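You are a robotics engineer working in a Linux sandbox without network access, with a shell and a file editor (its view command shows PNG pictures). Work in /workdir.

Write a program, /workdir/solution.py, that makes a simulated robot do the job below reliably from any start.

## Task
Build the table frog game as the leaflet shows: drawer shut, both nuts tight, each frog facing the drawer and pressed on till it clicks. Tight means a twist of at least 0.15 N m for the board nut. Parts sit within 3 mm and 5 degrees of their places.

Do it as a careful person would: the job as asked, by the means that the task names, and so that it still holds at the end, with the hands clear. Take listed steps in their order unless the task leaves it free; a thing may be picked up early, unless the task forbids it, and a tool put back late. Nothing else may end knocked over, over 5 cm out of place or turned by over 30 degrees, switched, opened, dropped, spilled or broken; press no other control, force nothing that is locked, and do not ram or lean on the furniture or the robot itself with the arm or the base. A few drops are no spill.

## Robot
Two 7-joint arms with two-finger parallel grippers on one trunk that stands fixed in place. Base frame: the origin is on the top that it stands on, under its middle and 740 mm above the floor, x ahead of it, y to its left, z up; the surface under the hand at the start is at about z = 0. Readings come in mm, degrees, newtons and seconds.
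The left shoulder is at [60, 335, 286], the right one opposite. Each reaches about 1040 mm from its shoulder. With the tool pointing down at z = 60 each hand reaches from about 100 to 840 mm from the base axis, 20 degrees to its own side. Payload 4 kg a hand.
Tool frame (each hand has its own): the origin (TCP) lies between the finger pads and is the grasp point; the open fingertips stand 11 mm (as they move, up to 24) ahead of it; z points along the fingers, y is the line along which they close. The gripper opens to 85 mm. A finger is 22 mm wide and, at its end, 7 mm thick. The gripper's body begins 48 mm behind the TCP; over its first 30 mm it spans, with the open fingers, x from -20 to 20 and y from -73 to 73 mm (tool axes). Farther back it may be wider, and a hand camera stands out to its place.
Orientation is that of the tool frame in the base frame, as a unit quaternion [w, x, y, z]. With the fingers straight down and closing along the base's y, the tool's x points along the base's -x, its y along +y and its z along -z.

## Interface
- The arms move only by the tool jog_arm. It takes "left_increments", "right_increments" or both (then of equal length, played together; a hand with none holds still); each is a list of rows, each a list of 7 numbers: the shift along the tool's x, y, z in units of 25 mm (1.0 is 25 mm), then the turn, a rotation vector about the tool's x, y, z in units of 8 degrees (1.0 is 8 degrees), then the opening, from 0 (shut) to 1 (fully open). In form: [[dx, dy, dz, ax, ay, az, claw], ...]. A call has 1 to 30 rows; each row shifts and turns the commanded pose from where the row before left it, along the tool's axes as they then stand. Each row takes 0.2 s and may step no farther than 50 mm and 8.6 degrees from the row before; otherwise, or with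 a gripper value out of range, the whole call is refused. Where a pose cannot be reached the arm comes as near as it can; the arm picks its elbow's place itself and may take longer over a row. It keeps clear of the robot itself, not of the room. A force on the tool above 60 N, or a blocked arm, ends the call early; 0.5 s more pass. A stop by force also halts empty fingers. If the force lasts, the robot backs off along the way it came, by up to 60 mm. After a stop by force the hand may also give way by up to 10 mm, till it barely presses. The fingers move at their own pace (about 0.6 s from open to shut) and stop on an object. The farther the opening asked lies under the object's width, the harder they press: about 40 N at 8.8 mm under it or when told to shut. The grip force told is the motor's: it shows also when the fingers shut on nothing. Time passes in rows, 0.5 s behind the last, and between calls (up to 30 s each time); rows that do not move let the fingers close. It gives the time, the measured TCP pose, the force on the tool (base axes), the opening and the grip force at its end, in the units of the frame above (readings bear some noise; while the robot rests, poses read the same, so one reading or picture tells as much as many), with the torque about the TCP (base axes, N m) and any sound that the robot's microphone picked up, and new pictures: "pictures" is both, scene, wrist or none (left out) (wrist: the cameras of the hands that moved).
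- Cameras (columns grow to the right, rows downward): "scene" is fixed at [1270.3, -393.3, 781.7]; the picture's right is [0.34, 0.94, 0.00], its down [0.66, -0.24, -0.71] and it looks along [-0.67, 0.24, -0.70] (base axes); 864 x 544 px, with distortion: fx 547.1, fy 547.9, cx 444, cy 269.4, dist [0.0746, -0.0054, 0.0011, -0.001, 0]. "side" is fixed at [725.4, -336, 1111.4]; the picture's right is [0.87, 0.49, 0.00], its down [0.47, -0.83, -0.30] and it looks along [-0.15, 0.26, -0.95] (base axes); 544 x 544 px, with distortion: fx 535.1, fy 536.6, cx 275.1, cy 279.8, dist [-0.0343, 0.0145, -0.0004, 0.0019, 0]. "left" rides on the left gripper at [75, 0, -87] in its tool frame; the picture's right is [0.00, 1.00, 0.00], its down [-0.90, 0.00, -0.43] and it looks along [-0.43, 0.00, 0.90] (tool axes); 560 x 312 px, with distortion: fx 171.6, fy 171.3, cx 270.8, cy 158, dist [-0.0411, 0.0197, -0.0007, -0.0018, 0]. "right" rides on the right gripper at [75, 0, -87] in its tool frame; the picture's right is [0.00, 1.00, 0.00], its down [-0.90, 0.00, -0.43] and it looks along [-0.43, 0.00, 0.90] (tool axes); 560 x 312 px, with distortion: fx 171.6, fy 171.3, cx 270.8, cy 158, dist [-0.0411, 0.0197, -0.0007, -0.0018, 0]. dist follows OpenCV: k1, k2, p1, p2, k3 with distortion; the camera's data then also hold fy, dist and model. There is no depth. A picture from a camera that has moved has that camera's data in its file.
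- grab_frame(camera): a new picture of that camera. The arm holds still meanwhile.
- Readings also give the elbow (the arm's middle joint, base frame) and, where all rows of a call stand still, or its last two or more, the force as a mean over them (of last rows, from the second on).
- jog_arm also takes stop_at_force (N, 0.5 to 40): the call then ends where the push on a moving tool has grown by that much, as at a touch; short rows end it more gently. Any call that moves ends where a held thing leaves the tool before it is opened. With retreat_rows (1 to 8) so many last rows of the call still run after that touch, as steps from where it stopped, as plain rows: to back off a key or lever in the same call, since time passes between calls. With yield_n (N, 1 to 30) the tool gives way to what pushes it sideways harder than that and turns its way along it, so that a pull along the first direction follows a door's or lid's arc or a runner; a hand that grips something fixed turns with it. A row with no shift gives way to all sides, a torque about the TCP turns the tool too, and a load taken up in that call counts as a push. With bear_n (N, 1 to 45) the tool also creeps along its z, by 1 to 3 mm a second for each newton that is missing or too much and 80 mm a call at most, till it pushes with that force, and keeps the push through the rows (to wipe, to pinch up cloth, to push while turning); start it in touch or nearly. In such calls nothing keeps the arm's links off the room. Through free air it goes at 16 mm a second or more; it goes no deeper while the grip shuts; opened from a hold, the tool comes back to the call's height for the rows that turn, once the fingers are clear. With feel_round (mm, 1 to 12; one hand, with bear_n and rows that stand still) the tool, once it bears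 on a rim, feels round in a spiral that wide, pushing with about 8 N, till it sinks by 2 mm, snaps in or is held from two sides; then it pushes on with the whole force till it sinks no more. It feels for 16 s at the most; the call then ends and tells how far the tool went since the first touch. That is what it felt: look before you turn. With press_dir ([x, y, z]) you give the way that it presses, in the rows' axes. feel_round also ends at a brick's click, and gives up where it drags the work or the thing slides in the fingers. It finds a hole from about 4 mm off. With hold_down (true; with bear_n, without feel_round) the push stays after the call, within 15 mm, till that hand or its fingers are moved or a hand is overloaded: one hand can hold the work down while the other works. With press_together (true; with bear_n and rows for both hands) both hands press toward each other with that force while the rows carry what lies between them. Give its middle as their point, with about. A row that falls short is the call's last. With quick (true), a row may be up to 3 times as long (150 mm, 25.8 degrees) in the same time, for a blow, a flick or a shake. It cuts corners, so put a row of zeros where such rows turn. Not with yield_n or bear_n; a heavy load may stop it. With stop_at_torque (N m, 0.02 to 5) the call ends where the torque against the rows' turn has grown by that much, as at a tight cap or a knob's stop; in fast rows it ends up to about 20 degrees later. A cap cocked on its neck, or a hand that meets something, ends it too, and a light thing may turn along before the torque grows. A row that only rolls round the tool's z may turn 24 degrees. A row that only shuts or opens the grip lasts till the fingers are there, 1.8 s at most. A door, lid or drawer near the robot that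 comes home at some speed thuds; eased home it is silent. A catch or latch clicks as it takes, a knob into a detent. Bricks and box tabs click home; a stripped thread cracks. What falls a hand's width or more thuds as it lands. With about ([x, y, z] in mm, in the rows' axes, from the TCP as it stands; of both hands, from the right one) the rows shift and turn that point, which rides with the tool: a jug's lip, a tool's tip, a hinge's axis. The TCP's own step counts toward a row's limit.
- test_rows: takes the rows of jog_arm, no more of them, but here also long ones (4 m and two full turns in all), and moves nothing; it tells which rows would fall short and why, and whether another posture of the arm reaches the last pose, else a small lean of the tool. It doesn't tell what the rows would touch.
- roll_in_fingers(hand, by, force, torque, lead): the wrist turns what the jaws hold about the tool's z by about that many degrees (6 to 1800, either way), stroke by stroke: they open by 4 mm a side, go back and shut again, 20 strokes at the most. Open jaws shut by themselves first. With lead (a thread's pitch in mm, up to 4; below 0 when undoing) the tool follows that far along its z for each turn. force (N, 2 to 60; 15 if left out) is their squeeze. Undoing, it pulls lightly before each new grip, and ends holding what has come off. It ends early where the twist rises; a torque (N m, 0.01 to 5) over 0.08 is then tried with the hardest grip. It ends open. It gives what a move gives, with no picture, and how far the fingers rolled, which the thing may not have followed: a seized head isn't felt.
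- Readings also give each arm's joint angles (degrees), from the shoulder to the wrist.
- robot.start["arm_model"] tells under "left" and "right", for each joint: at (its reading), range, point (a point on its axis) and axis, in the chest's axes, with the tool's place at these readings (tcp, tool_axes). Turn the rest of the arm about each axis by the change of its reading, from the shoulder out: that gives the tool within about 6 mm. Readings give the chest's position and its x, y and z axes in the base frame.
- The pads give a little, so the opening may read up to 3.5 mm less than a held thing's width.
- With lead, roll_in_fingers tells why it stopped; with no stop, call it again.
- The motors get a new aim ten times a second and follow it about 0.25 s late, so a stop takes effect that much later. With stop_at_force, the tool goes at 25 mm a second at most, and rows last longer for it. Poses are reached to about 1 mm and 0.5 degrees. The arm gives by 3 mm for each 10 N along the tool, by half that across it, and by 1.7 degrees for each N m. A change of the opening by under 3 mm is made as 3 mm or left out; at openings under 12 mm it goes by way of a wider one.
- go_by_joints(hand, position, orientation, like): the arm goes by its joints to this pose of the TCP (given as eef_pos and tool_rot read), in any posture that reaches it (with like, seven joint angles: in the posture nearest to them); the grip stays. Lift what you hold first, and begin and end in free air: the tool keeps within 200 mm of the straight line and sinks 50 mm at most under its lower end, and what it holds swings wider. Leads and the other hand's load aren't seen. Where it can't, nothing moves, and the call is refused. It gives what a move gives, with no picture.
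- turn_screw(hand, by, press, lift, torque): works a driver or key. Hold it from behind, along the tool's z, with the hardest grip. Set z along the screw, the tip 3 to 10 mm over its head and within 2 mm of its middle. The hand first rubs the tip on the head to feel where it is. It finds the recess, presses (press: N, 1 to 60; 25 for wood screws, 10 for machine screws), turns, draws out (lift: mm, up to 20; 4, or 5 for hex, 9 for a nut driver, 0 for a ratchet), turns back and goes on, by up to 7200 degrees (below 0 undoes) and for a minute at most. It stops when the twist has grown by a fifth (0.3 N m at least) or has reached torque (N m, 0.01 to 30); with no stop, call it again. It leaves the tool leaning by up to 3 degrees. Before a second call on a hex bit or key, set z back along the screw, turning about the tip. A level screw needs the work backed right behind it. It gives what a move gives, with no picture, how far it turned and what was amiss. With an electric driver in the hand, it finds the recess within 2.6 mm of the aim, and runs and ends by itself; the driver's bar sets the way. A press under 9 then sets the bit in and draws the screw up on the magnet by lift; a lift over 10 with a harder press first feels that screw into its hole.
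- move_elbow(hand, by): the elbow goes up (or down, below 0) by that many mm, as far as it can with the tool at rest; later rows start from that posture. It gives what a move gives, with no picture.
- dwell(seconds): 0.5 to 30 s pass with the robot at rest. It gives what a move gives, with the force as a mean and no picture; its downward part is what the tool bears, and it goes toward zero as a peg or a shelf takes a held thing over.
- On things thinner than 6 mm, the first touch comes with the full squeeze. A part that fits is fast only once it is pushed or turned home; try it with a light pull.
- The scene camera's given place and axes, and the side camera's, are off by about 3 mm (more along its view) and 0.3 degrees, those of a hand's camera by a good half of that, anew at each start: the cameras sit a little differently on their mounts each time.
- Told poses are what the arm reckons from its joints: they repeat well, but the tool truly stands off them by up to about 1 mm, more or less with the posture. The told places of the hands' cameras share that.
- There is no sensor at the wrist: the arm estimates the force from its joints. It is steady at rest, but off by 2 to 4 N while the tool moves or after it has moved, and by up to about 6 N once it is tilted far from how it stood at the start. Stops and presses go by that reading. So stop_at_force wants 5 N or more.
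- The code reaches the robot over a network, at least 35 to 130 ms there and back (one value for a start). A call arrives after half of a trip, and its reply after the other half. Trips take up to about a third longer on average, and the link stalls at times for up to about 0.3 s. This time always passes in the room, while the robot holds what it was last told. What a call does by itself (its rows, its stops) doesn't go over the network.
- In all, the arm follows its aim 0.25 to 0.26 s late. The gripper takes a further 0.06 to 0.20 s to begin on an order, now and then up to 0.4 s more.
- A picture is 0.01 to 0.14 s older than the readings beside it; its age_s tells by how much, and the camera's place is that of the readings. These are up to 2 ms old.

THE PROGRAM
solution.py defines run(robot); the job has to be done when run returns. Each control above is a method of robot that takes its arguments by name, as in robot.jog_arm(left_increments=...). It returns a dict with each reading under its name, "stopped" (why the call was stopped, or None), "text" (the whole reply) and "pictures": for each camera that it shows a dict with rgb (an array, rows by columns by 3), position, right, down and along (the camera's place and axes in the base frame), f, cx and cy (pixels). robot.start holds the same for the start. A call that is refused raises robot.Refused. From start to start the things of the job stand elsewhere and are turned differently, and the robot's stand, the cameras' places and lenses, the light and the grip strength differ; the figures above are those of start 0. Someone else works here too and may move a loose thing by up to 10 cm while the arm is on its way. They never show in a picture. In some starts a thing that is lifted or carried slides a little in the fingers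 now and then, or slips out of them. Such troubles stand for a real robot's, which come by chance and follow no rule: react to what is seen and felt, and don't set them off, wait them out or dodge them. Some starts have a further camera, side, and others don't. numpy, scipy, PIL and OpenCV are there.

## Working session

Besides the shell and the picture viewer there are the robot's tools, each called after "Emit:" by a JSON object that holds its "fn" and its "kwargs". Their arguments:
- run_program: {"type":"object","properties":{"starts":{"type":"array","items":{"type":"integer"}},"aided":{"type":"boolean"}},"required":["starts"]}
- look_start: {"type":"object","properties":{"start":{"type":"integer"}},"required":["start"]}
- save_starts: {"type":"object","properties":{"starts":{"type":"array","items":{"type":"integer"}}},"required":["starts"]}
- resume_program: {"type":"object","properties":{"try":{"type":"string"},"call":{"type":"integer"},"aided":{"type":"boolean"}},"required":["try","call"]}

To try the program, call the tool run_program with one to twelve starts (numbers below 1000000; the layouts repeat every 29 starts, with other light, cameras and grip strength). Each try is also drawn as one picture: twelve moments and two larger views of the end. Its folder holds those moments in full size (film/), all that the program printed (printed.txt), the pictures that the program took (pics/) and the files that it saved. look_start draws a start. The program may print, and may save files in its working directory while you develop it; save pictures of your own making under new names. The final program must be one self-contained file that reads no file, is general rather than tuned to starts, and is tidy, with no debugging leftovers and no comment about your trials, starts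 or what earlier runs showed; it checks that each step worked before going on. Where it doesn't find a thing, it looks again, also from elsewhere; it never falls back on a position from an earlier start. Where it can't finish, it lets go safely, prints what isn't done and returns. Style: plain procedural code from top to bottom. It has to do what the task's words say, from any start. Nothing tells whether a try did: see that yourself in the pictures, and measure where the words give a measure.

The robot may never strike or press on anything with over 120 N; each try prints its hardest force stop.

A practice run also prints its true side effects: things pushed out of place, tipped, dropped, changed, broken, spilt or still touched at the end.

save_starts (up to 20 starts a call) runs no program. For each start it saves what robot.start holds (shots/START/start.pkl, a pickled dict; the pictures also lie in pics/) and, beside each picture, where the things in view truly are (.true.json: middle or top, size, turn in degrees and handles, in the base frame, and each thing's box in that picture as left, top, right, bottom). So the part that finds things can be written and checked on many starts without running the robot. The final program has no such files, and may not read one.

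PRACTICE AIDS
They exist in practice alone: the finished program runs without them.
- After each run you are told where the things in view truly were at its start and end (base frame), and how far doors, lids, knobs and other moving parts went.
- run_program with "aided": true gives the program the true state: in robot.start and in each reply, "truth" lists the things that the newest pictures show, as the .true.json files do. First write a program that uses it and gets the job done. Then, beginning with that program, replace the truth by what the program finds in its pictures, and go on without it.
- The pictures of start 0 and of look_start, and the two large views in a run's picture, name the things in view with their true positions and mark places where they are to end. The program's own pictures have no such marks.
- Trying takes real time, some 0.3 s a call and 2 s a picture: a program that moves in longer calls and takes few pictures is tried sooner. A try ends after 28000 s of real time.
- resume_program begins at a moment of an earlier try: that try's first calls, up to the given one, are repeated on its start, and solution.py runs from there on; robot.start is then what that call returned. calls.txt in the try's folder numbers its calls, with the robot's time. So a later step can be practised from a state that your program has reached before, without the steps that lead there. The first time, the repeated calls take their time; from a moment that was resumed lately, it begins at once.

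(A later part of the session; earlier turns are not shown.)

```bash
cd /workdir && cat dev/c_parts.py dev/d_edges.py
```

```text
# ---------------------------------------------------------------- the parts
# Each has its origin in the middle of its foot, x along its width and its front toward -y.

SIDES = (-1, 1)


def grips(point, width, closing, leans, gape=16.0, roll=0.0, cost=0.0, final=True):
    """Grips with the pads' ends round a point, closing along the part's y turned by closing degrees."""
    return [{"pose": shift(*point) @ turn("z", closing) @ turn("y", roll) @ turn("z", half) @ DOWN @ turn("y", lean)
             @ shift(0, 0, 9 - fingertip(width)), "width": width, "gape": min(85, width + gape), "final": final,
             "slant": np.eye(4), "tipped": np.eye(4), "cost": cost + 0.1 * abs(lean) + 0.004 * lean ** 2}
            for half in (0, 180) for lean in leans]


def part(outline, blocks, skin, cell, **more):
    """A part's edges, solids and coloured surface; cell is the grain with which it is searched for."""
    skin = np.concatenate(skin)
    return {"outline": np.concatenate(outline), "blocks": blocks, "skin": skin, "cell": cell, "rests": [np.eye(4)],
            "middle": (skin[:, :3].min(0) + skin[:, :3].max(0)) / 2, "symmetry": 360, "round": False, **more}


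def cabinet_model():
    outline = [line((-95, -75, 62), (95, -75, 62)), line((-81, -63, 62), (81, -63, 62)), loop(-95, 95, 51, 75, 80),
               line((-81, -75, 52), (81, -75, 52)), line((-81, -63, 52), (81, -63, 52)), line((-95, -75, 12), (95, -75, 12)),
               loop(-90.6, 90.6, 58.5, 67.5, 80), loop(-95, 95, -75, 75, 0, 8), uprights(-95, 95, -75, 75, 0, 62)]
    blocks = [block(-95, 95, -75, -63, 52, 62), block(-95, 95, 51, 75, 0, 80), block(-95, 95, -75, 75, 0, 12)]
    for s in SIDES:
        outline += [line((95 * s, -75, 62), (95 * s, 51, 62)), line((81 * s, -63, 62), (81 * s, 51, 62)),
                    line((81 * s, -75, 12), (81 * s, -75, 52)), line((81 * s, -75, 12), (81 * s, 51, 12), pitch=8),
                    line((88 * s, -42, 63), (88 * s, -42, 75), 3, 3), line((95 * s, 51, 62), (95 * s, 51, 80))]
        blocks += [block(81 * s, 95 * s, -75, 75, 0, 62), block(85.5 * s, 90.5 * s, -44.5, -39.5, 62, 76)]
    skin = [coat(GREEN, blocks, 4.5), coat(BROWN, [block(-78, 78, -72, 48, 12.1, 12.1)], 3)]
    return part(outline, blocks, skin, 8, grips=grips((0, 63, 60), 24, 0, (0, -15, 15, -30, 30)))


def drawer_model():
    outline = [cage(-88, 88, -58, -50, 0, 38), line((-80, 76, 36), (80, 76, 36)), line((-80, 76, 0), (80, 76, 0), pitch=8),
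               loop(-73.4, 73.4, -35.3, 69.3, 36), line((0, -76, 19), (0, -66, 19), 8.7, 3)]
    blocks = [block(-88, 88, -58, -50, 0, 38), block(-80, 80, -50, -35.3, 0, 36), block(-80, 80, 69.3, 76, 0, 36),
              block(-80, 80, -50, 76, 0, 5), block(-8, 8, -76, -58, 11, 27)]
    leans = (0, -20, 20, -35, 35, -50, 50)
    held = []
    for s in SIDES:
        outline += [line((80 * s, -50, 36), (80 * s, 76, 36)), line((80 * s, 76, 0), (80 * s, 76, 36)),
                    line((80 * s, -50, 0), (80 * s, 76, 0), pitch=8)]
        outline += [loop(a * s, b * s, c, d, 34, 3) for a, b in ((18.5, 22.6), (29.5, 33.5)) for c, d in ((-35.3, -29.3), (63.3, 69.3))]
        blocks += [block(73.4 * s, 80 * s, -50, 76, 0, 36)]
        held += grips((26 * s, -43.65, 26), 28.7, 0, leans, 8) + grips((26 * s, 69.65, 23), 12.7, 0, leans, cost=2, final=False)
        held += [grip for y in (0, 30) for grip in grips((76.7 * s, y, 23), 6.6, 90, leans, 20, cost=2 + y / 10, final=False)]
    return part(outline, blocks, [coat(RED, blocks[:1], 3), coat(WOOD, blocks[1:], 4)], 7, grips=held)


def board_model():
    outline = [cage(-95, 95, -62.5, 62.5, 0, 8), ring(0, -27.5, 8, 17), ring(0, -27.5, 8, 12.5)]
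    outline += [line((x, 32.5, 9), (x, 32.5, 14), 3, 2) for x in (-60, 0, 60)]
    blocks = [block(-95, 95, -62.5, 62.5, 0, 8)] + [block(x - 2.5, x + 2.5, 30, 35, 8, 15) for x in (-60, 0, 60)]
    held = grips((0, -27.5, 23), 52, 90, (0, -15, 15, -30, 30, -42, 42))
    for s in SIDES:
        outline += [ring(88 * s, -29.5, 8, 3.5, 12), ring(52 * s, -23.5, 8, 15), ring(52 * s, -23.5, 8, 10.5),
                    loop(18 * s, 26 * s, -39.5, -32.3, 37), loop(18 * s, 26 * s, -22.7, -15.5, 37),
                    uprights(18 * s, 26 * s, -39.5, -15.5, 8, 37)]
        blocks += [block(18 * s, 26 * s, -39.5, -15.5, 8, 37)]
        held += grips((22 * s, -27.5, 23), 24, 0, (0, -15, 15, -30, 30), cost=8)
    skin = [coat(WHITE, blocks[:1], 3.5), coat(BLUE, blocks[4:], 3)]
    skin += [coat_round(BROWN, egg(x, y, 8.1, r, r, 0.05), 2, True) for x, y, r in ((0, -27.5, 17), (52, -23.5, 15), (-52, -23.5, 15))]
    return part(outline, blocks, skin, 6, grips=held)


def holder_model():
    rails = [(y + s * half, y + s * (half + 6)) for y, half in ((-50, 3.5), (0, 3.5), (50, 4.7)) for s in SIDES]
    blocks = [block(-60, 60, -70, 70, 0, 10)] + [block(-60, 60, *rail, 10, 22) for rail in rails]
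    return part([cage(-60, 60, -70, 70, 0, 10)] + [loop(-60, 60, *rail, 22, 6) for rail in rails], blocks, [coat(BROWN, blocks, 3.5)], 6)


def plate(half, thick, height):
    """The outline of an upright plate; its short edges, which tell most when it is held, have many points."""
    ends = [line((half * s, -1.4, z), (half * s, 1.4, z), pitch=0.25) for s in SIDES for z in (0, height)]
    return [cage(-half, half, -thick / 2, thick / 2, 0, height, 3)] + ends


def divider_model():
    """Beside the backboard the hand comes down at a slant, and rights itself partly before it shuts."""
    slanted = [{**grip, "slant": inv(grip["pose"]) @ shift(0, 0, 26) @ turn("x", roll) @ shift(0, 0, -23) @ grip["pose"]}
               for grip in grips((0, 0, 23.5), 6, 0, (0,), 10, cost=20) + grips((0, 0, 26), 6, 0, (-15, 15), 10, cost=24) for roll in (-14, 14)]
    blocks = [block(-51.5, 51.5, -3, 3, 0, 31)]
    return part(plate(51.5, 6, 31), blocks, [coat(BRASS, blocks, 2)], 4, symmetry=180,
                grips=grips((0, 0, 23), 6, 0, (0,), 12) + grips((0, 0, 26), 6, 0, (-15, 15, -25, 25), 12, cost=4) + slanted)


def backboard_model():
    """It is held off its middle, so that the hand's camera sees down along one end."""
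    blocks = [block(-90, 90, -4, 4, 0, 128)]
    held = [grip for s in SIDES for grip in grips((30 * s, 0, 105), 8, 0, (0, -15, 15, -30, 30))
            if apply(grip["pose"], (75, 0, -87))[0] * s > 96]
    return part(plate(90, 8, 128), blocks, [coat(BLUE, blocks, 3)], 7, grips=held)


def wheel_model():
    """The wheel lies on two of its four blades."""
    blades = [shift(0, 0, 12.7) @ turn("x", angle) for angle in (45, 135)]
    outline = [moved_outline(T, cage(-16, 16, -16, 16, -2, 2, 3)) for T in blades]
    outline += [line((17 * s, 0, 12.7), (28 * s, 0, 12.7), 3, 2) for s in SIDES]
    outline += [moved_outline(shift(0, 0, 12.7) @ turn("y", 90 * s), ring(0, 0, 29, 3, 10, (-1, 0))) for s in SIDES]
    blocks = [b for T in blades for b in placed(T, [block(-16, 16, -16, 16, -2, 2)])] + [block(-29, 29, -2.5, 2.5, 10.2, 15.2)]
    held = grips((0, 0, 11.5), 25.4, 0, (0,)) + grips((0, 0, 15), 58, 90, (-15, 15, -30, 30), cost=8)
    held += grips((0, 0, 15.5), 25.4, 0, (-20, 20, -35, 35, -50, 50), final=False) + grips((0, 0, 16), 58, 90, (-45, 45), cost=8, final=False)
    return part(outline, blocks, [coat(RED, blocks[:2], 1.2)], 2, symmetry=180, grips=held)


def nut_model():
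    outline = [ring(0, 0, 13, 12.8), ring(0, 0, 13, 3, 12), line((0, 0, 1), (0, 0, 12), 12.8, 2), ring(0, 0, 0, 12.8, 24, (1, 0))]
    upright = [grip for closing in range(0, 180, 30) for grip in grips((0, 0, 11), 25.5, closing, (0,))]
    leaning = [grip for closing in range(0, 180, 30) for z, lean in ((14, 20), (15, 35), (16, 50))
               for grip in grips((0, 0, z), 25.5, closing, (-lean, lean), final=False)]
    return part(outline, [block(-9, 9, -9, 9, 4, 9, 4)], [coat_round(BRASS, egg(0, 0, 6.5, 12.8, 12.8, 6.5), 0.9, True)], 2,
                symmetry=10, grips=upright + leaning)


def frog_model(radius):
    """On its round foot: the tongue, the body and both jaws, then haunches, eyes, pupils and forelegs."""
    eggs = [egg(0, -11, 26.1, 12.2, 8.1, 6.6), egg(0, 4.1, 12.5, 18, 18.4, 16.1), egg(0, -11.8, 19, 16.2, 14.6, 4.6),
            egg(0, -6.1, 33.7, 16.4, 15.9, 5.5, -35.3)]
    for s in SIDES:
        eggs += [egg(16.2 * s, 6, 7.1, 4.6, 11.5, 8.2), egg(9.7 * s, -3.4, 38.8, 4.5, 4.5, 4.5),
                 egg(10.9 * s, -7.4, 41.1, 2, 2, 2), egg(10.8 * s, -12, 7.8, 3.7, 3.7, 8.9)]
    scale = radius / 23
    eggs = [egg(0, 0, 6, radius, radius, 6)] + [egg(0, 0, 12, scale, scale, scale) @ e for e in eggs]
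    outline = [ring(0, 0, z, radius, 32, facing) for z, facing in ((0, (1, 0)), (0, (0, -1)), (12, (1, 0)), (12, (0, 1)))]
    outline += [line((0, 0, 1), (0, 0, 11), radius, 2), ring(0, 0, 0, 3.2, 10, (0, -1))]
    side = 0.55 * radius
    blocks = [block(-side, side, -side, side, 0.45 * radius, 0.45 * radius, 0.45 * radius),
              block(-9 * scale, 9 * scale, -17 * scale, 12 * scale, 12, 12 + 35 * scale, 9 * scale)]
    skin = [coat_round(RED if i == 1 else BRASS, e, 1.3 * scale, i == 0) for i, e in enumerate(eggs)]
    held = [grip for closing in (90, 75, 105) for grip in grips((0, 0, 11.5), 2 * radius, closing, (0,), 9, cost=abs(closing - 90) / 3)]
    held += grips((0, 0, 14), 2 * radius, 90, (-15, 15, -28, 28), 9, cost=5)
    held = [{**grip, "cost": grip["cost"] + 15 * (grip["pose"][1, 0] > 0)} for grip in held]  # its turn shows best from the front
    rests = [np.eye(4)]
    for spun, tilt in ((0, 85), (52, 91), (-52, 91), (145, 97), (-145, 97), (180, 93), (105, 102.3), (-105, 102.3)):
        rests += [shift(0, 0, radius * np.sin(np.radians(tilt)) + max(0, 0.21 * (tilt - 90))) @ turn("x", tilt) @ turn("z", spun)]
        edge = turn("z", 90 - spun) @ shift(-radius)  # it is stood up by its foot, and let go while it still leans on this edge
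        for out, z, roll, lean in ((3, 9.5, 68, 30), (3, 9, 78, 26), (3, 8, 102, 0), (3, 8, 124, 0), (4, 6, 145, 0)):
            held += [{**grip, "tipped": edge @ turn("y", -lean) @ inv(edge)}
                     for grip in grips(apply(edge, (radius + out, 0, z)), 2 * radius, 90 - spun, (0,), 18, roll, final=False)]
    presses = grips((0, 0, 23), 36 * scale, 90, (0, -12, 12), 16)
    return part(outline, blocks, skin, 2.7 * scale, eggs=eggs, round=True, rests=rests, grips=held, presses=presses)


def leaflet_model():
    """A card that leans back over its foot; its print is a grid of pictures."""
    sheet = shift(0, -96, 2) @ turn("x", -30)
    pictures = [(x, 0, z) for x in (-154, -51, 51, 154) for z in (129, 219)] + [(-103, 0, 49), (103, 0, 49)]
    paper = [(x, 0, z) for x in (-198, -103, 0, 103, 198) for z in (85, 129, 174, 219, 260)] + [(x, 0, 49) for x in (-180, -35, 35, 180)]
    return part([moved_outline(sheet @ turn("x", 90), loop(-210, 210, 0, 304, 0, 8))],
                placed(sheet, [block(-210, 210, 0, 2, 0, 304)]) + [block(-210, 210, -96, 97, 0, 3)],
                [painted(PRINT, apply(sheet, pictures * 2)), painted(PAPER, apply(sheet, paper))], 12)


KINDS = {"cabinet": cabinet_model(), "drawer": drawer_model(), "board": board_model(), "holder": holder_model(),
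         "divider": divider_model(), "backboard": backboard_model(), "wheel": wheel_model(), "nut": nut_model(),
         "big frog": frog_model(23), "small frog": frog_model(16), "leaflet": leaflet_model()}


# ---------------------------------------------------------------- pictures and outlines

def project(view, points):
    """Pixels and depths of points given in the base frame."""
    p = (points - view["pose"][:3, 3]) @ view["pose"][:3, :3]
    depth = p[..., 2]
    x, y = p[..., 0] / np.maximum(depth, 1), p[..., 1] / np.maximum(depth, 1)
    k1, k2, p1, p2, k3 = view["dist"]
    r2 = np.minimum(x * x + y * y, 6.0)
    k = 1 + r2 * (k1 + r2 * (k2 + r2 * k3))
    u = x * k + 2 * p1 * x * y + p2 * (r2 + 2 * x * x)
    v = y * k + p1 * (r2 + 2 * y * y) + 2 * p2 * x * y
    K = view["K"]
    return np.stack([K[0, 0] * u + K[0, 2], K[1, 1] * v + K[1, 2]], -1), depth


def in_picture(view, pixels, depth, border=2):
    rows, columns = view["rgb"].shape[:2]
    return ((depth > 20) & (pixels[..., 0] > border) & (pixels[..., 0] < columns - 1 - border)
            & (pixels[..., 1] > border) & (pixels[..., 1] < rows - 1 - border))


def on_level(view, pixels, z):
    """Where the rays through these pixels meet the level z."""
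    pixels = np.reshape(pixels, (-1, 1, 2)).astype(float)
    xy = cv2.undistortPointsIter(pixels, view["K"], view["dist"], None, None, (3, 20, 1e-4))[:, 0]
    rays = np.column_stack([xy, np.ones(len(xy))]) @ view["pose"][:3, :3].T
    eye = view["pose"][:3, 3]
    return eye + rays * ((z - eye[2]) / np.minimum(rays[:, 2], -1e-3))[:, None]


def sample(image, pixels):
    grid = np.reshape(pixels, (pixels.shape[0], -1, 2)).astype(np.float32)
    values = cv2.remap(image, grid, None, cv2.INTER_LINEAR, borderMode=cv2.BORDER_REPLICATE)
    return values.reshape(pixels.shape[:-1] + image.shape[2:])


def hidden(eye, points, blocks, grow=-0.3):
    """Which of the points lie behind one of the blocks, seen from the eye."""
    covered = np.zeros(len(points), bool)
    if not len(blocks) or not len(points):
        return covered
    frames, half, radius = map(np.array, zip(*blocks))
    half = half + radius[:, None] + grow
    centres, rays = frames[:, :3, 3] - eye, points - eye
    along = np.clip(rays @ centres.T / np.sum(rays ** 2, 1)[:, None], 0, 1)
    apart = np.sum(centres ** 2, 1) - 2 * along * (rays @ centres.T) + along ** 2 * np.sum(rays ** 2, 1)[:, None]
    p, b = np.nonzero(apart < np.sum(half ** 2, 1))
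    start = np.einsum("bi,bij->bj", -centres, frames[:, :3, :3])[b]
    way = np.einsum("pi,pij->pj", rays[p], frames[b, :3, :3]) + 1e-7
    first, second = (-half[b] - start) / way, (half[b] - start) / way
    enter, leave = np.minimum(first, second).max(1), np.maximum(first, second).min(1)
    covered[p[(enter < leave) & (enter < 1) & (leave > 0)]] = True
    return covered


def rim(egg, eye):
    """Outline rows round an ellipsoid (the unit ball's image under a 4 x 4 map) as the eye sees it."""
    eye = apply(inv(egg), eye)
    u = unit(np.cross(eye, [0.3, 0.5, 0.81]))
    circle = ring(0, 0, 0, 1, int(8 + np.linalg.norm(egg[:3, :3])))[:, :6].reshape(-1, 2, 3)[..., :2] @ [u, np.cross(unit(eye), u)]
    points = apply(egg, eye / (eye @ eye) + circle[:, 0] * np.sqrt(max(0, 1 - 1 / (eye @ eye))))
    return np.column_stack([points, unit(circle[:, 1] @ egg[:3, :3].T), np.zeros((len(points), 4))])


def behind_eggs(eye, points, eggs):
    covered = np.zeros(len(points), bool)
    for back in map(inv, eggs):
        start, way = apply(back, eye), (points - eye) @ back[:3, :3].T
        nearest = np.minimum(-(way @ start) / np.sum(way ** 2, 1), 1)
        covered |= np.linalg.norm(start + nearest[:, None] * way, axis=1) < 0.98
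    return covered


def visible_outline(view, part, T, screens=()):
    """The outline's points that the view shows, with their directions, in the part's own frame."""
    eye = apply(inv(T), view["pose"][:3, 3])
    rows = np.concatenate([part["outline"]] + [rim(egg, eye) for egg in part.get("eggs", [])[1:]])
    points, along, facing, radius = np.split(rows, [3, 6, 9], 1)
    points = points + radius * unit(np.cross(along, points - eye))
    seen = (np.sum(facing * (eye - points), 1) >= 0) & in_picture(view, *project(view, apply(T, points)), 4)
    seen[seen] = ~(behind_eggs(eye, points[seen], part["eggs"]) if "eggs" in part else hidden(eye, points[seen], part["blocks"]))
    seen[seen] = ~hidden(view["pose"][:3, 3], apply(T, points[seen]), view["screens"] + list(screens), 1.5)
    return points[seen], along[seen]


def find_edges(view, points, along, reach):
    """For outline points: the picture's normal, the nearby edge's pixel and that edge's contrast."""
    pixels = project(view, points)[0]
    tangent = unit(project(view, points + along)[0] - pixels)
    normal = tangent[:, ::-1] * [1, -1]
    steps = np.arange(-reach - 1, reach + 1.01, 0.5)
    grid = (pixels[:, None, None] + steps[:, None, None] * normal[:, None, None]
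            + np.array([-1.2, 0, 1.2])[:, None] * tangent[:, None, None])
    profile = sample(view["soft"], grid).mean(2)
    slope = np.linalg.norm(profile[:, 2:] - profile[:, :-2], axis=2)
    before, middle, after = slope[:, :-2], slope[:, 1:-1], slope[:, 2:]
    contrast = middle / (profile[:, 2:-2].max(2) + 40)
    peaks = (middle >= before) & (middle > after)
    score = peaks * np.sqrt(np.minimum(contrast, 0.3)) * np.exp(-(steps[2:-2] / reach) ** 2 * 0.7)
    pick = np.arange(len(points)), score.argmax(1)
    bow = np.maximum(2 * middle - before - after, 1e-6)
    offset = steps[2:-2][pick[1]] + 0.25 * np.clip((after - before) / bow, -1, 1)[pick]
    return normal, pixels + offset[:, None] * normal, (contrast * peaks)[pick]


def fit_outline(shots, spreads, reaches=(8, 5, 3, 2, 1.5)):
    """Fits numbers, each expected to be 0 give or take its spread, so that outlines lie on edges.

    A shot is (view, part, place, screens); place(numbers) is the part's pose. Returns the numbers and the
    share of the visible outline that lies on an edge; it is low too if the edges that run one way are missing."""
    spreads = np.array(spreads, float)
    x = np.zeros(len(spreads))
    share = 0.0
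    for i, reach in enumerate(np.repeat(reaches, 2)):
        if i % 2 == 0:
            outlines = [visible_outline(view, part, place(x), screens) for view, part, place, screens in shots]
        rows, misses, weights, ways = [], [], [], []
        for (view, _, place, _), (points, along) in zip(shots, outlines):
            if len(points) < 4:
                continue
            T = place(x)
            normal, target, contrast = find_edges(view, apply(T, points), along @ T[:3, :3].T, reach)
            pixels = project(view, apply(T, points))[0]
            moved = [project(view, apply(place(x + 0.05 * e), points))[0] for e in np.eye(len(x))]
            rows.append(np.sum((np.array(moved) - pixels) * normal, 2).T / 0.05)
            misses.append(np.sum((target - pixels) * normal, 1))
            weights.append(np.clip((contrast - 0.03) / 0.07, 0, 1))
            ways.append(np.abs(along).argmax(1))
        if sum(map(len, misses)) < 12:
            return x, 0.0
        J, miss, weight, way = map(np.concatenate, (rows, misses, weights, ways))
        step = np.zeros(len(x))
        for width in (0.6 * reach, 0.4 * reach, 0.3 * reach, 0.3 * reach):
            w = weight / (1 + ((miss - J @ step) / width) ** 2) ** 2 / max(width, 0.5) ** 2 * 0.2
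            step = np.linalg.solve(J.T @ (J * w[:, None]) + np.diag(spreads ** -2), J.T @ (w * miss) - x / spreads ** 2)
        x = x + step
        found = (np.abs(miss - J @ step) < 0.8) & (weight > 0.3)
        share = min([found.mean()] + [found[way == i].mean() + 0.2 for i in (0, 1) if np.sum(way == i) >= 8])
        S['groups'] = (found.mean(), [(np.sum(way == i), round(float(found[way == i].mean()), 2) if np.any(way == i) else 0) for i in (0, 1)])
    return x, share
```

```bash
cd /workdir && cat dev/e_space.py dev/f_move.py dev/g_see.py
```

```text
# ---------------------------------------------------------------- where things are, and the room between them

POST = [block(0, 0, 0, 0, -50, 25, 52), block(-102, 90, -27, 27, 66, 118), rod((8, 0, 100), (-160, 0, 736), 20)]
TABLE = block(-2000, 2000, -2000, 2000, -100, 0)
UNSEEN = block(150, 2000, -2000, 2000, -100, 275)  # anything may stand in here until the table has been looked over


def tool(hand):
    w, x, y, z = S["now"][hand + "_tool_rot"]
    T = shift(*(S["bias"][hand] + S["now"][hand + "_eef_pos"]))
    T[:3, :3] = Rotation.from_quat([x, y, z, w]).as_matrix()
    return T


def joints(hand):
    return np.array(S["now"][hand + "_joint angles"], float)


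def opening_of(hand):
    return float(np.clip(S["now"][hand + "_gripper_width"], 0, 85))


def other(hand):
    return HANDS[hand == "left"]


def kind_of(name):
    return KINDS[S["things"][name]["kind"]]


def pose_of(name):
    """A thing's or a hand's pose in the base frame. A thing's own pose is kept relative to what bears it."""
    if name is None:
        return np.eye(4)
    if name in HANDS:
        return tool(name)
    return pose_of(S["things"][name]["on"]) @ S["things"][name]["pose"]


def is_found(name):
    return pose_of(name)[2, 3] > -1000


def put(name, T, on=None):
    S["things"][name].update(on=on, pose=inv(pose_of(on)) @ T)


def rides(name, bearer):
    return name == bearer or (name in S["things"] and rides(S["things"][name]["on"], bearer))


def held_by(hand):
    return next((name for name, thing in S["things"].items() if thing["on"] == hand), None)


def blocks_on(bearer):
    """The solids of a thing and of all that it bears, or of what a hand holds, in the bearer's frame."""
    back = inv(pose_of(bearer))
    return [b for name in S["things"] if rides(name, bearer) for b in placed(back @ pose_of(name), kind_of(name)["blocks"])]


def thing_blocks(*without):
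    return [b for name in S["things"] if not any(rides(name, w) for w in without)
            for b in placed(pose_of(name), kind_of(name)["blocks"])]


def column(hand):
    x, y, z = S["arm"][hand]["points"][1]
    return rod((x, y, 0), (x, y, z), 56)


def arm_blocks(hand, q):
    points, _, T = forward(hand, q)
    return [rod(points[0, 1], points[0, 3], 58), rod(points[0, 3], points[0, 5], 52)] + placed(T[0], hand_blocks(85))


def robot_blocks(hand):
    """What of the robot is in a hand's way: the post and the other arm."""
    return POST + [column(other(hand))] + arm_blocks(other(hand), joints(other(hand)))


def clearance(poses, moving, still, horizon=40.0):
    """For each pose of the moving solids, how far they keep from the still ones at least (up to the horizon)."""
    poses = np.reshape(poses, (-1, 4, 4))
    room = np.full(len(poses), horizon)
    if not len(moving) or not len(still):
        return room
    (frames, half, radius), (still_frames, still_half, still_radius) = ([*map(np.array, zip(*b))] for b in (moving, still))
    frames = poses[:, None] @ frames
    offset = (frames[:, :, :3, 3] @ still_frames[:, :3, :3].transpose(1, 0, 2).reshape(3, -1)).reshape(len(poses), len(half), -1, 3)
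    offset -= (still_frames[:, None, :3, 3] @ still_frames[:, :3, :3])[:, 0]
    outside = np.maximum(np.abs(offset) - still_half, 0)
    span = (np.linalg.norm(half, axis=1) + radius)[:, None] + still_radius + horizon
    i, a, b = np.nonzero(np.einsum("...i,...i", outside, outside) < span ** 2)
    # The gap of two boxes is at least their gap along any axis: try their faces, their edges and the nearest way.
    R = still_frames[b, :3, :3].transpose(0, 2, 1) @ frames[i, a, :3, :3]
    centre, half, still_half = offset[i, a, b], half[a], still_half[b]
    point = centre
    for _ in range(3):
        local = np.einsum("pi,pij->pj", np.clip(point, -still_half, still_half) - centre, R)
        point = centre + np.einsum("pij,pj->pi", R, np.clip(local, -half, half))
    edges = R.transpose(0, 2, 1)
    axes = unit(np.concatenate([np.broadcast_to(np.eye(3), R.shape), edges, *(np.cross(e, edges) for e in np.eye(3)),
                                (point - np.clip(point, -still_half, still_half))[:, None]], 1))
    gaps = np.abs(axes @ centre[..., None]) - np.abs(axes) @ still_half[..., None] - np.abs(axes @ R) @ half[..., None]
    gaps = np.where(np.abs(axes).sum(2) > 0.9, gaps[..., 0], -1e3)
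    np.minimum.at(room, i, gaps.max(1) - radius[a] - still_radius[b])
    return room


def arm_clearance(hand, Q, still):
    """How far the upper arm and the forearm keep from the solids, and the hand from its own upper arm."""
    points, axes, T = forward(hand, Q)
    room = np.full(len(T), np.inf)
    for joint, radius, solids in ((1, 62, still), (3, 58, still + [column(hand)])):
        frames = np.tile(np.eye(4), (len(T), 1, 1))
        z = unit(points[:, joint + 2] - points[:, joint])
        x = unit(np.cross(axes[:, joint], z))
        frames[:, :3] = np.stack([x, np.cross(z, x), z, points[:, joint]], 2)
        length = np.linalg.norm(points[0, joint + 2] - points[0, joint])
        room = np.minimum(room, clearance(frames, [rod((0, 0, 0), (0, 0, length), radius)], solids))
        if joint == 1:
            own = clearance(inv(frames) @ T, hand_blocks(85)[10:], [rod((0, 0, 0), (0, 0, length), radius)])
            room = np.minimum(room, own)
    return room


def posture_cost(hand, Q):
    """Low for an elbow that stands high, a wrist that isn't turned over and joints far from their limits."""
    elbow = forward(hand, Q)[0][:, 3]
    return (np.maximum(0, 25 - joint_room(hand, Q)) + 0.06 * (700 - elbow[:, 2]) + 0.06 * np.abs(Q[:, [2, 4]]).sum(1)
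            + 0.05 * np.maximum(0, np.abs(elbow[:, 1]) - 450) + 0.02 * np.abs(Q - joints(hand)).max(1))


def postures_for(hand, paths, still):
    """For each path (a few tool poses), the best posture at its last pose from which the arm can follow it all.

    Returns the postures and their costs, which are infinite where there is none."""
    paths = np.array(paths)
    best, cost = np.zeros((len(paths), 7)), np.full(len(paths), np.inf)
    index, Q = postures(hand, paths[:, 0])
    worst = np.zeros(len(index))
    for step in range(paths.shape[1]):
        if len(index):
            Q, arrived = follow(hand, Q, paths[index, step], 5 if step else 0)
            room = arm_clearance(hand, Q, still)
            worst = np.maximum(worst, posture_cost(hand, Q) + 0.5 * np.maximum(0, 25 - room))
            keep = arrived & (joint_room(hand, Q) > 3) & (room > 2)
            index, Q, worst = index[keep], Q[keep], worst[keep]
    for i in np.argsort(-worst):
        best[index[i]], cost[index[i]] = Q[i], worst[i]
    return best, cost


def route(hand, goal):
    """Postures that lead the arm, and what it holds, clear of everything to the goal posture; or None.

    A tree of free ways grows from either end, upward first and then at random, until the two meet."""
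    still = thing_blocks(hand) + robot_blocks(hand) + [S["ground"]]
    moving = hand_blocks(opening_of(hand)) + blocks_on(hand)
    roots = np.array([joints(hand), goal])
    ends = forward(hand, roots)[2]
    heavy = held_by(hand) and kind_of(held_by(hand))["cell"] > 5.5
    lowest = ends[:, 2, 2].max() + (0.25 if heavy else 0.6)

    def room(Q):
        T = forward(hand, Q)[2]
        free = np.minimum(clearance(T, moving, still + [column(hand)]), arm_clearance(hand, Q, still) + 10)
        return np.where((T[:, 2, 2] < lowest) & (joint_room(hand, Q) > 1), free, -100)

    def free_share(a, b):
        for pitch in (8, 1.5):
            Q = np.linspace(a, b, int(np.abs(b - a).max() / pitch) + 2)
            away = np.linalg.norm(forward(hand, Q)[2][:, None, :3, 3] - ends[:, :3, 3], axis=2)
            free = room(Q) > np.minimum((margins + 0.15 * away).min(1), margin)
            if not free.all():
                return (free.argmin() - 1) / (len(Q) - 1)
        return 1

    def nearest(tree, q):
        return sorted(tree, key=lambda path: np.linalg.norm((path[-1] - q) * [1, 1, 0.7, 0.8, 0.4, 0.4, 0.2]))

    margins = np.minimum(room(roots) - 3, 25)
    trees = [[[root]] for root in roots]
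    for i in range(900):
        mine, theirs, margin = trees[i % 2], trees[1 - i % 2], max(10, 25 - i / 20)
        q = mine[-1 if i < 8 else RANDOM.integers(len(mine))][-1]
        if i < 8 or RANDOM.random() < 0.5:
            step = np.array([0, 0, 0, 90.0 * (i > 1)]) if i < 8 else RANDOM.normal([0, 0, 0, 50], [90, 90, 40, 70])
            T = forward(hand, q)[2][0]
            target = follow(hand, q, shift(*step[[0, 1, 3]]) @ T @ turn("z", step[2]), 6)[0][0]
        else:
            target = q + RANDOM.random() * (theirs[RANDOM.integers(len(theirs))][-1] - q) + RANDOM.normal(0, 18, 7)
        path = nearest(mine, target)[0]
        share = free_share(path[-1], target)
        if share < 1:
            target = path[-1] + 0.8 * share * (target - path[-1])
            if share <= 0 or free_share(path[-1], target) < 1:
                continue
        mine.append(path + [target])
        for rest in nearest(theirs, target)[:4 if i < 8 else 1]:
            if free_share(target, rest[-1]) == 1:
                path, way = (mine[-1] + rest[::-1])[::-1 if i % 2 else 1], []
                while len(path) > 1:
                    path = path[next(j for j in range(len(path) - 1, 0, -1) if j == 1 or free_share(path[0], path[j]) == 1):]
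                    way.append(path[0])
                S['tries'] = i
                return way
    return None


# ---------------------------------------------------------------- moving

class Trouble(Exception):
    """A step didn't go as it should; it is tried anew."""


class Stuck(Exception):
    """The job can't go on."""


def call(control, **arguments):
    """Makes a call that moves the robot, keeps its readings and tells why it stopped, if it did."""
    try:
        S["now"] = getattr(S["robot"], control)(**arguments)
    except S["robot"].Refused as refusal:
        return f"refused: {refusal}"
    S["clicks"] += any(word in str(S["now"].get("heard")) for word in ("snap", "click"))
    for hand in HANDS:
        name = held_by(hand)
        if name and opening_of(hand) < 0.3 * S["things"][name]["grip"]["width"]:
            put(name, on_table(kind_of(name), pose_of(name)))
            S["lost"].add(name)
            raise Trouble(f"the {name} slipped out of the fingers")
    return S["now"]["stopped"]


def play(hand, poses, **limits):
    """Leads the tool through the poses, a row for each."""
    steps = [inv(a) @ b for a, b in zip([tool(hand), *poses], poses)]
    rows = [[*step[:3, 3] / 25, *rotvec(step) / 8, S["claw"][hand] / 85] for step in steps]
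    return call("jog_arm", **{hand + "_increments": np.array(rows).tolist()}, **limits)


def glide(hand, *targets, pace=20.0, **limits):
    """Leads the tool along straight lines through the targets, by at most pace (mm) a row."""
    poses = [tool(hand)]
    for target in targets:
        start = poses[-1]
        far, angle = gap(start, target)
        count = int(max(far / pace, angle / 5)) + 1
        poses += [blend(start, target, (i + 1) / count) for i in range(count)]
    for first in range(1, len(poses), 30):
        stopped = play(hand, poses[first:first + 30], **limits)
        if stopped:
            return stopped
    return None


def set_claw(hand, opening):
    S["claw"][hand] = float(np.clip(opening, 0, 85))
    play(hand, [tool(hand)])


def bear(hand, way, force, rows=2, **limits):
    """Lets the tool creep along a way (base frame) until it pushes with this force."""
    return play(hand, [tool(hand)] * rows, bear_n=force, press_dir=(way @ tool(hand)[:3, :3]).tolist(), **limits)


def swing(hand, goal, depth=0):
    """Goes by the joints, in pieces whose tool path stays near a straight line; tells whether the posture was kept."""
    start = joints(hand)
    T = forward(hand, np.linspace(start, goal, 13))[2]
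    straight = np.linspace(T[0, :3, 3], T[-1, :3, 3], 13)
    bowed = np.linalg.norm(T[:, :3, 3] - straight, axis=1).max() > 140 or T[:, 2, 3].min() < T[[0, -1], 2, 3].min() - 30
    x, y, z, w = Rotation.from_matrix(T[-1, :3, :3]).as_quat()
    stopped = "refused" if bowed and depth < 3 else call(
        "go_by_joints", hand=hand, position=T[-1, :3, 3].tolist(), orientation=[w, x, y, z], like=goal.tolist())
    if stopped and stopped.startswith("refused"):
        if depth < 4:
            return swing(hand, (start + goal) / 2, depth + 1) and swing(hand, goal, depth + 1)
        stopped = glide(hand, *T[4::4], stop_at_force=20)
    if stopped:
        raise Trouble(stopped)
    return np.abs(joints(hand) - goal).max() < 6


def travel(hand, goal):
    """Brings the arm into the goal posture, clear of everything."""
    for _ in range(4):
        way = route(hand, goal) if np.abs(goal - joints(hand)).max() > 1 else []
        if way is not None and all(swing(hand, posture) for posture in way):
            return
        DBG('  off the way' if way else '  no way', joints(hand), goal)
    raise Trouble(f"no free way for the {hand} arm")


def reach(hand, poses, more=()):
    """The best posture for each of these tool poses and its cost, which is infinite where the hand has no room."""
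    still = thing_blocks(*HANDS) + POST + [column(other(hand)), S["ground"], *more]
    room = clearance(poses, hand_blocks(opening_of(hand)) + blocks_on(hand), still + [column(hand)])
    Q, cost = postures_for(hand, np.array(poses)[:, None], still)
    return Q, cost + np.where(room > 20, 0, np.inf)


def go_to(hand, poses, more=()):
    """Goes to the first of the tool poses that has room and can be reached; tells whether there was one."""
    Q, cost = reach(hand, poses, more)
    cost = cost + 3 * np.arange(len(poses))
    if np.isfinite(cost.min()):
        travel(hand, Q[cost.argmin()])
    return np.isfinite(cost.min())


def park(hand):
    """Takes an arm out of the other's way."""
    side = 1 if hand == "left" else -1
    S["watched"] = False
    spot = flat(300, 450 * side, 180 + 30 * side, 430) @ DOWN
    if gap(tool(hand), spot)[0] > 60:
        go_to(hand, [spot, raised(spot, 50), shift(50, 0, 0) @ spot])


# ---------------------------------------------------------------- looking

MOUNT = np.array([[0, -0.9023, -0.4311, 75], [1, 0, 0, 0], [0, -0.4311, 0.9023, -87], [0, 0, 0, 1]])


def make_view(camera, picture):
    """A picture with its camera's pose and lens, and the parts of the robot that hide things in it."""
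    pose = shift(*picture["position"])
    pose[:3, :3] = Rotation.from_matrix(np.column_stack([picture["right"], picture["down"], picture["along"]])).as_matrix()
    view = {"camera": camera, "rgb": picture["rgb"], "soft": cv2.GaussianBlur(np.float32(picture["rgb"]), (0, 0), 0.6),
            "K": np.array([[picture["f"], 0, picture["cx"]], [0, picture.get("fy", picture["f"]), picture["cy"]], [0, 0, 1]]),
            "dist": np.array(picture.get("dist", np.zeros(5)), float), "pose": pose,
            "screens": POST + [column(hand) for hand in HANDS]}
    if camera in HANDS:
        view["tool"] = pose @ inv(MOUNT)
        view["pose"] = pose @ S["mount"][camera]
        view["screens"] += placed(view["tool"], hand_blocks(opening_of(camera))[:11])
        S["bias"][camera] = view["tool"][:3, 3] - S["now"][camera + "_eef_pos"]
    view["screens"] += [b for hand in HANDS if hand != camera for b in arm_blocks(hand, joints(hand))]
    return view


def look(camera):
    return make_view(camera, S["robot"].grab_frame(camera=camera)["pictures"][camera])


def aimed(point, distance, yaw, lean=0.0):
    """The tool pose, turned by yaw and leaning toward its camera, from which that looks at a point so far off."""
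    R = turn("z", yaw) @ DOWN @ turn("y", lean)
    return shift(*point) @ R @ shift(*-distance * MOUNT[:3, 2] - MOUNT[:3, 3])


def begin(robot):
    S.update(robot=robot, now=robot.start, things={}, failures={}, lost=set(), fast=set(), clicks=0, bother=25, watched=False, ground=TABLE, bias={hand: np.zeros(3) for hand in HANDS},
             mount={hand: np.eye(4) for hand in HANDS}, claw={hand: 85.0 for hand in HANDS},
             arm={hand: read_arm(robot.start["arm_model"][hand], np.array(robot.start["chest position"])) for hand in HANDS})


def overview(aside=0):
    """Pictures of the whole table from both hands, turned by aside degrees, and from the fixed cameras."""
    views = []
    for hand, side in zip(HANDS, (1, -1)):
        park(other(hand))
        for x, y, distance, yaw, lean in ((780, 60, 500, -15, 40), (450, 130, 450, 0, 25), (90, 170, 450, 20, 0)):
            if go_to(hand, [aimed((x, y * side, 0), distance + more, 180 + (yaw + aside) * side, lean) for more in (0, 40, 80)]):
                views.append(look(hand))
    park("right")
    return views + [look(camera) for camera in S["robot"].start["pictures"] if camera not in HANDS]


def views_round(point, count, distance, hand=None):
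    """Pictures of a point from several sides, taken by this hand or else by a free one that can get there."""
    poses = np.array([aimed(point, distance + more, yaw, lean) for more in (0, 70) for yaw in range(0, 360, 30) for lean in (10, -10)])
    screens = POST + [b for b in thing_blocks(*HANDS) if b[0][2, 3] > 60]
    blind = np.array([hidden(eye, point + np.array([[0, 0, 10.0]]), screens, 20)[0] for eye in (poses @ MOUNT)[:, :3, 3]])
    hand = hand or min(HANDS, key=lambda h: np.sort(reach(h, poses)[1] + 60 * blind)[:8].clip(0, 200).sum() + 2000 * bool(held_by(h)))
    park(other(hand))
    if not held_by(hand) and S["claw"][hand] < 85 and clearance(tool(hand), hand_blocks(85), thing_blocks())[0] > 3:
        set_claw(hand, 85)
    Q, cost = reach(hand, poses)
    cost = cost + 60 * blind + np.repeat([0, 20], len(poses) // 2)
    views = []
    while len(views) < count and np.isfinite(cost.min()):
        i = np.argmin(cost + 0.1 * np.abs(Q - joints(hand)).max(1))
        if route(hand, Q[i]) is not None:
            travel(hand, Q[i])
            views.append(look(hand))
            cost += 120 * np.exp(-np.array([gap(poses[i], T)[1] / 70 for T in poses]) ** 2)
        cost[i] = np.inf
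    return views
```

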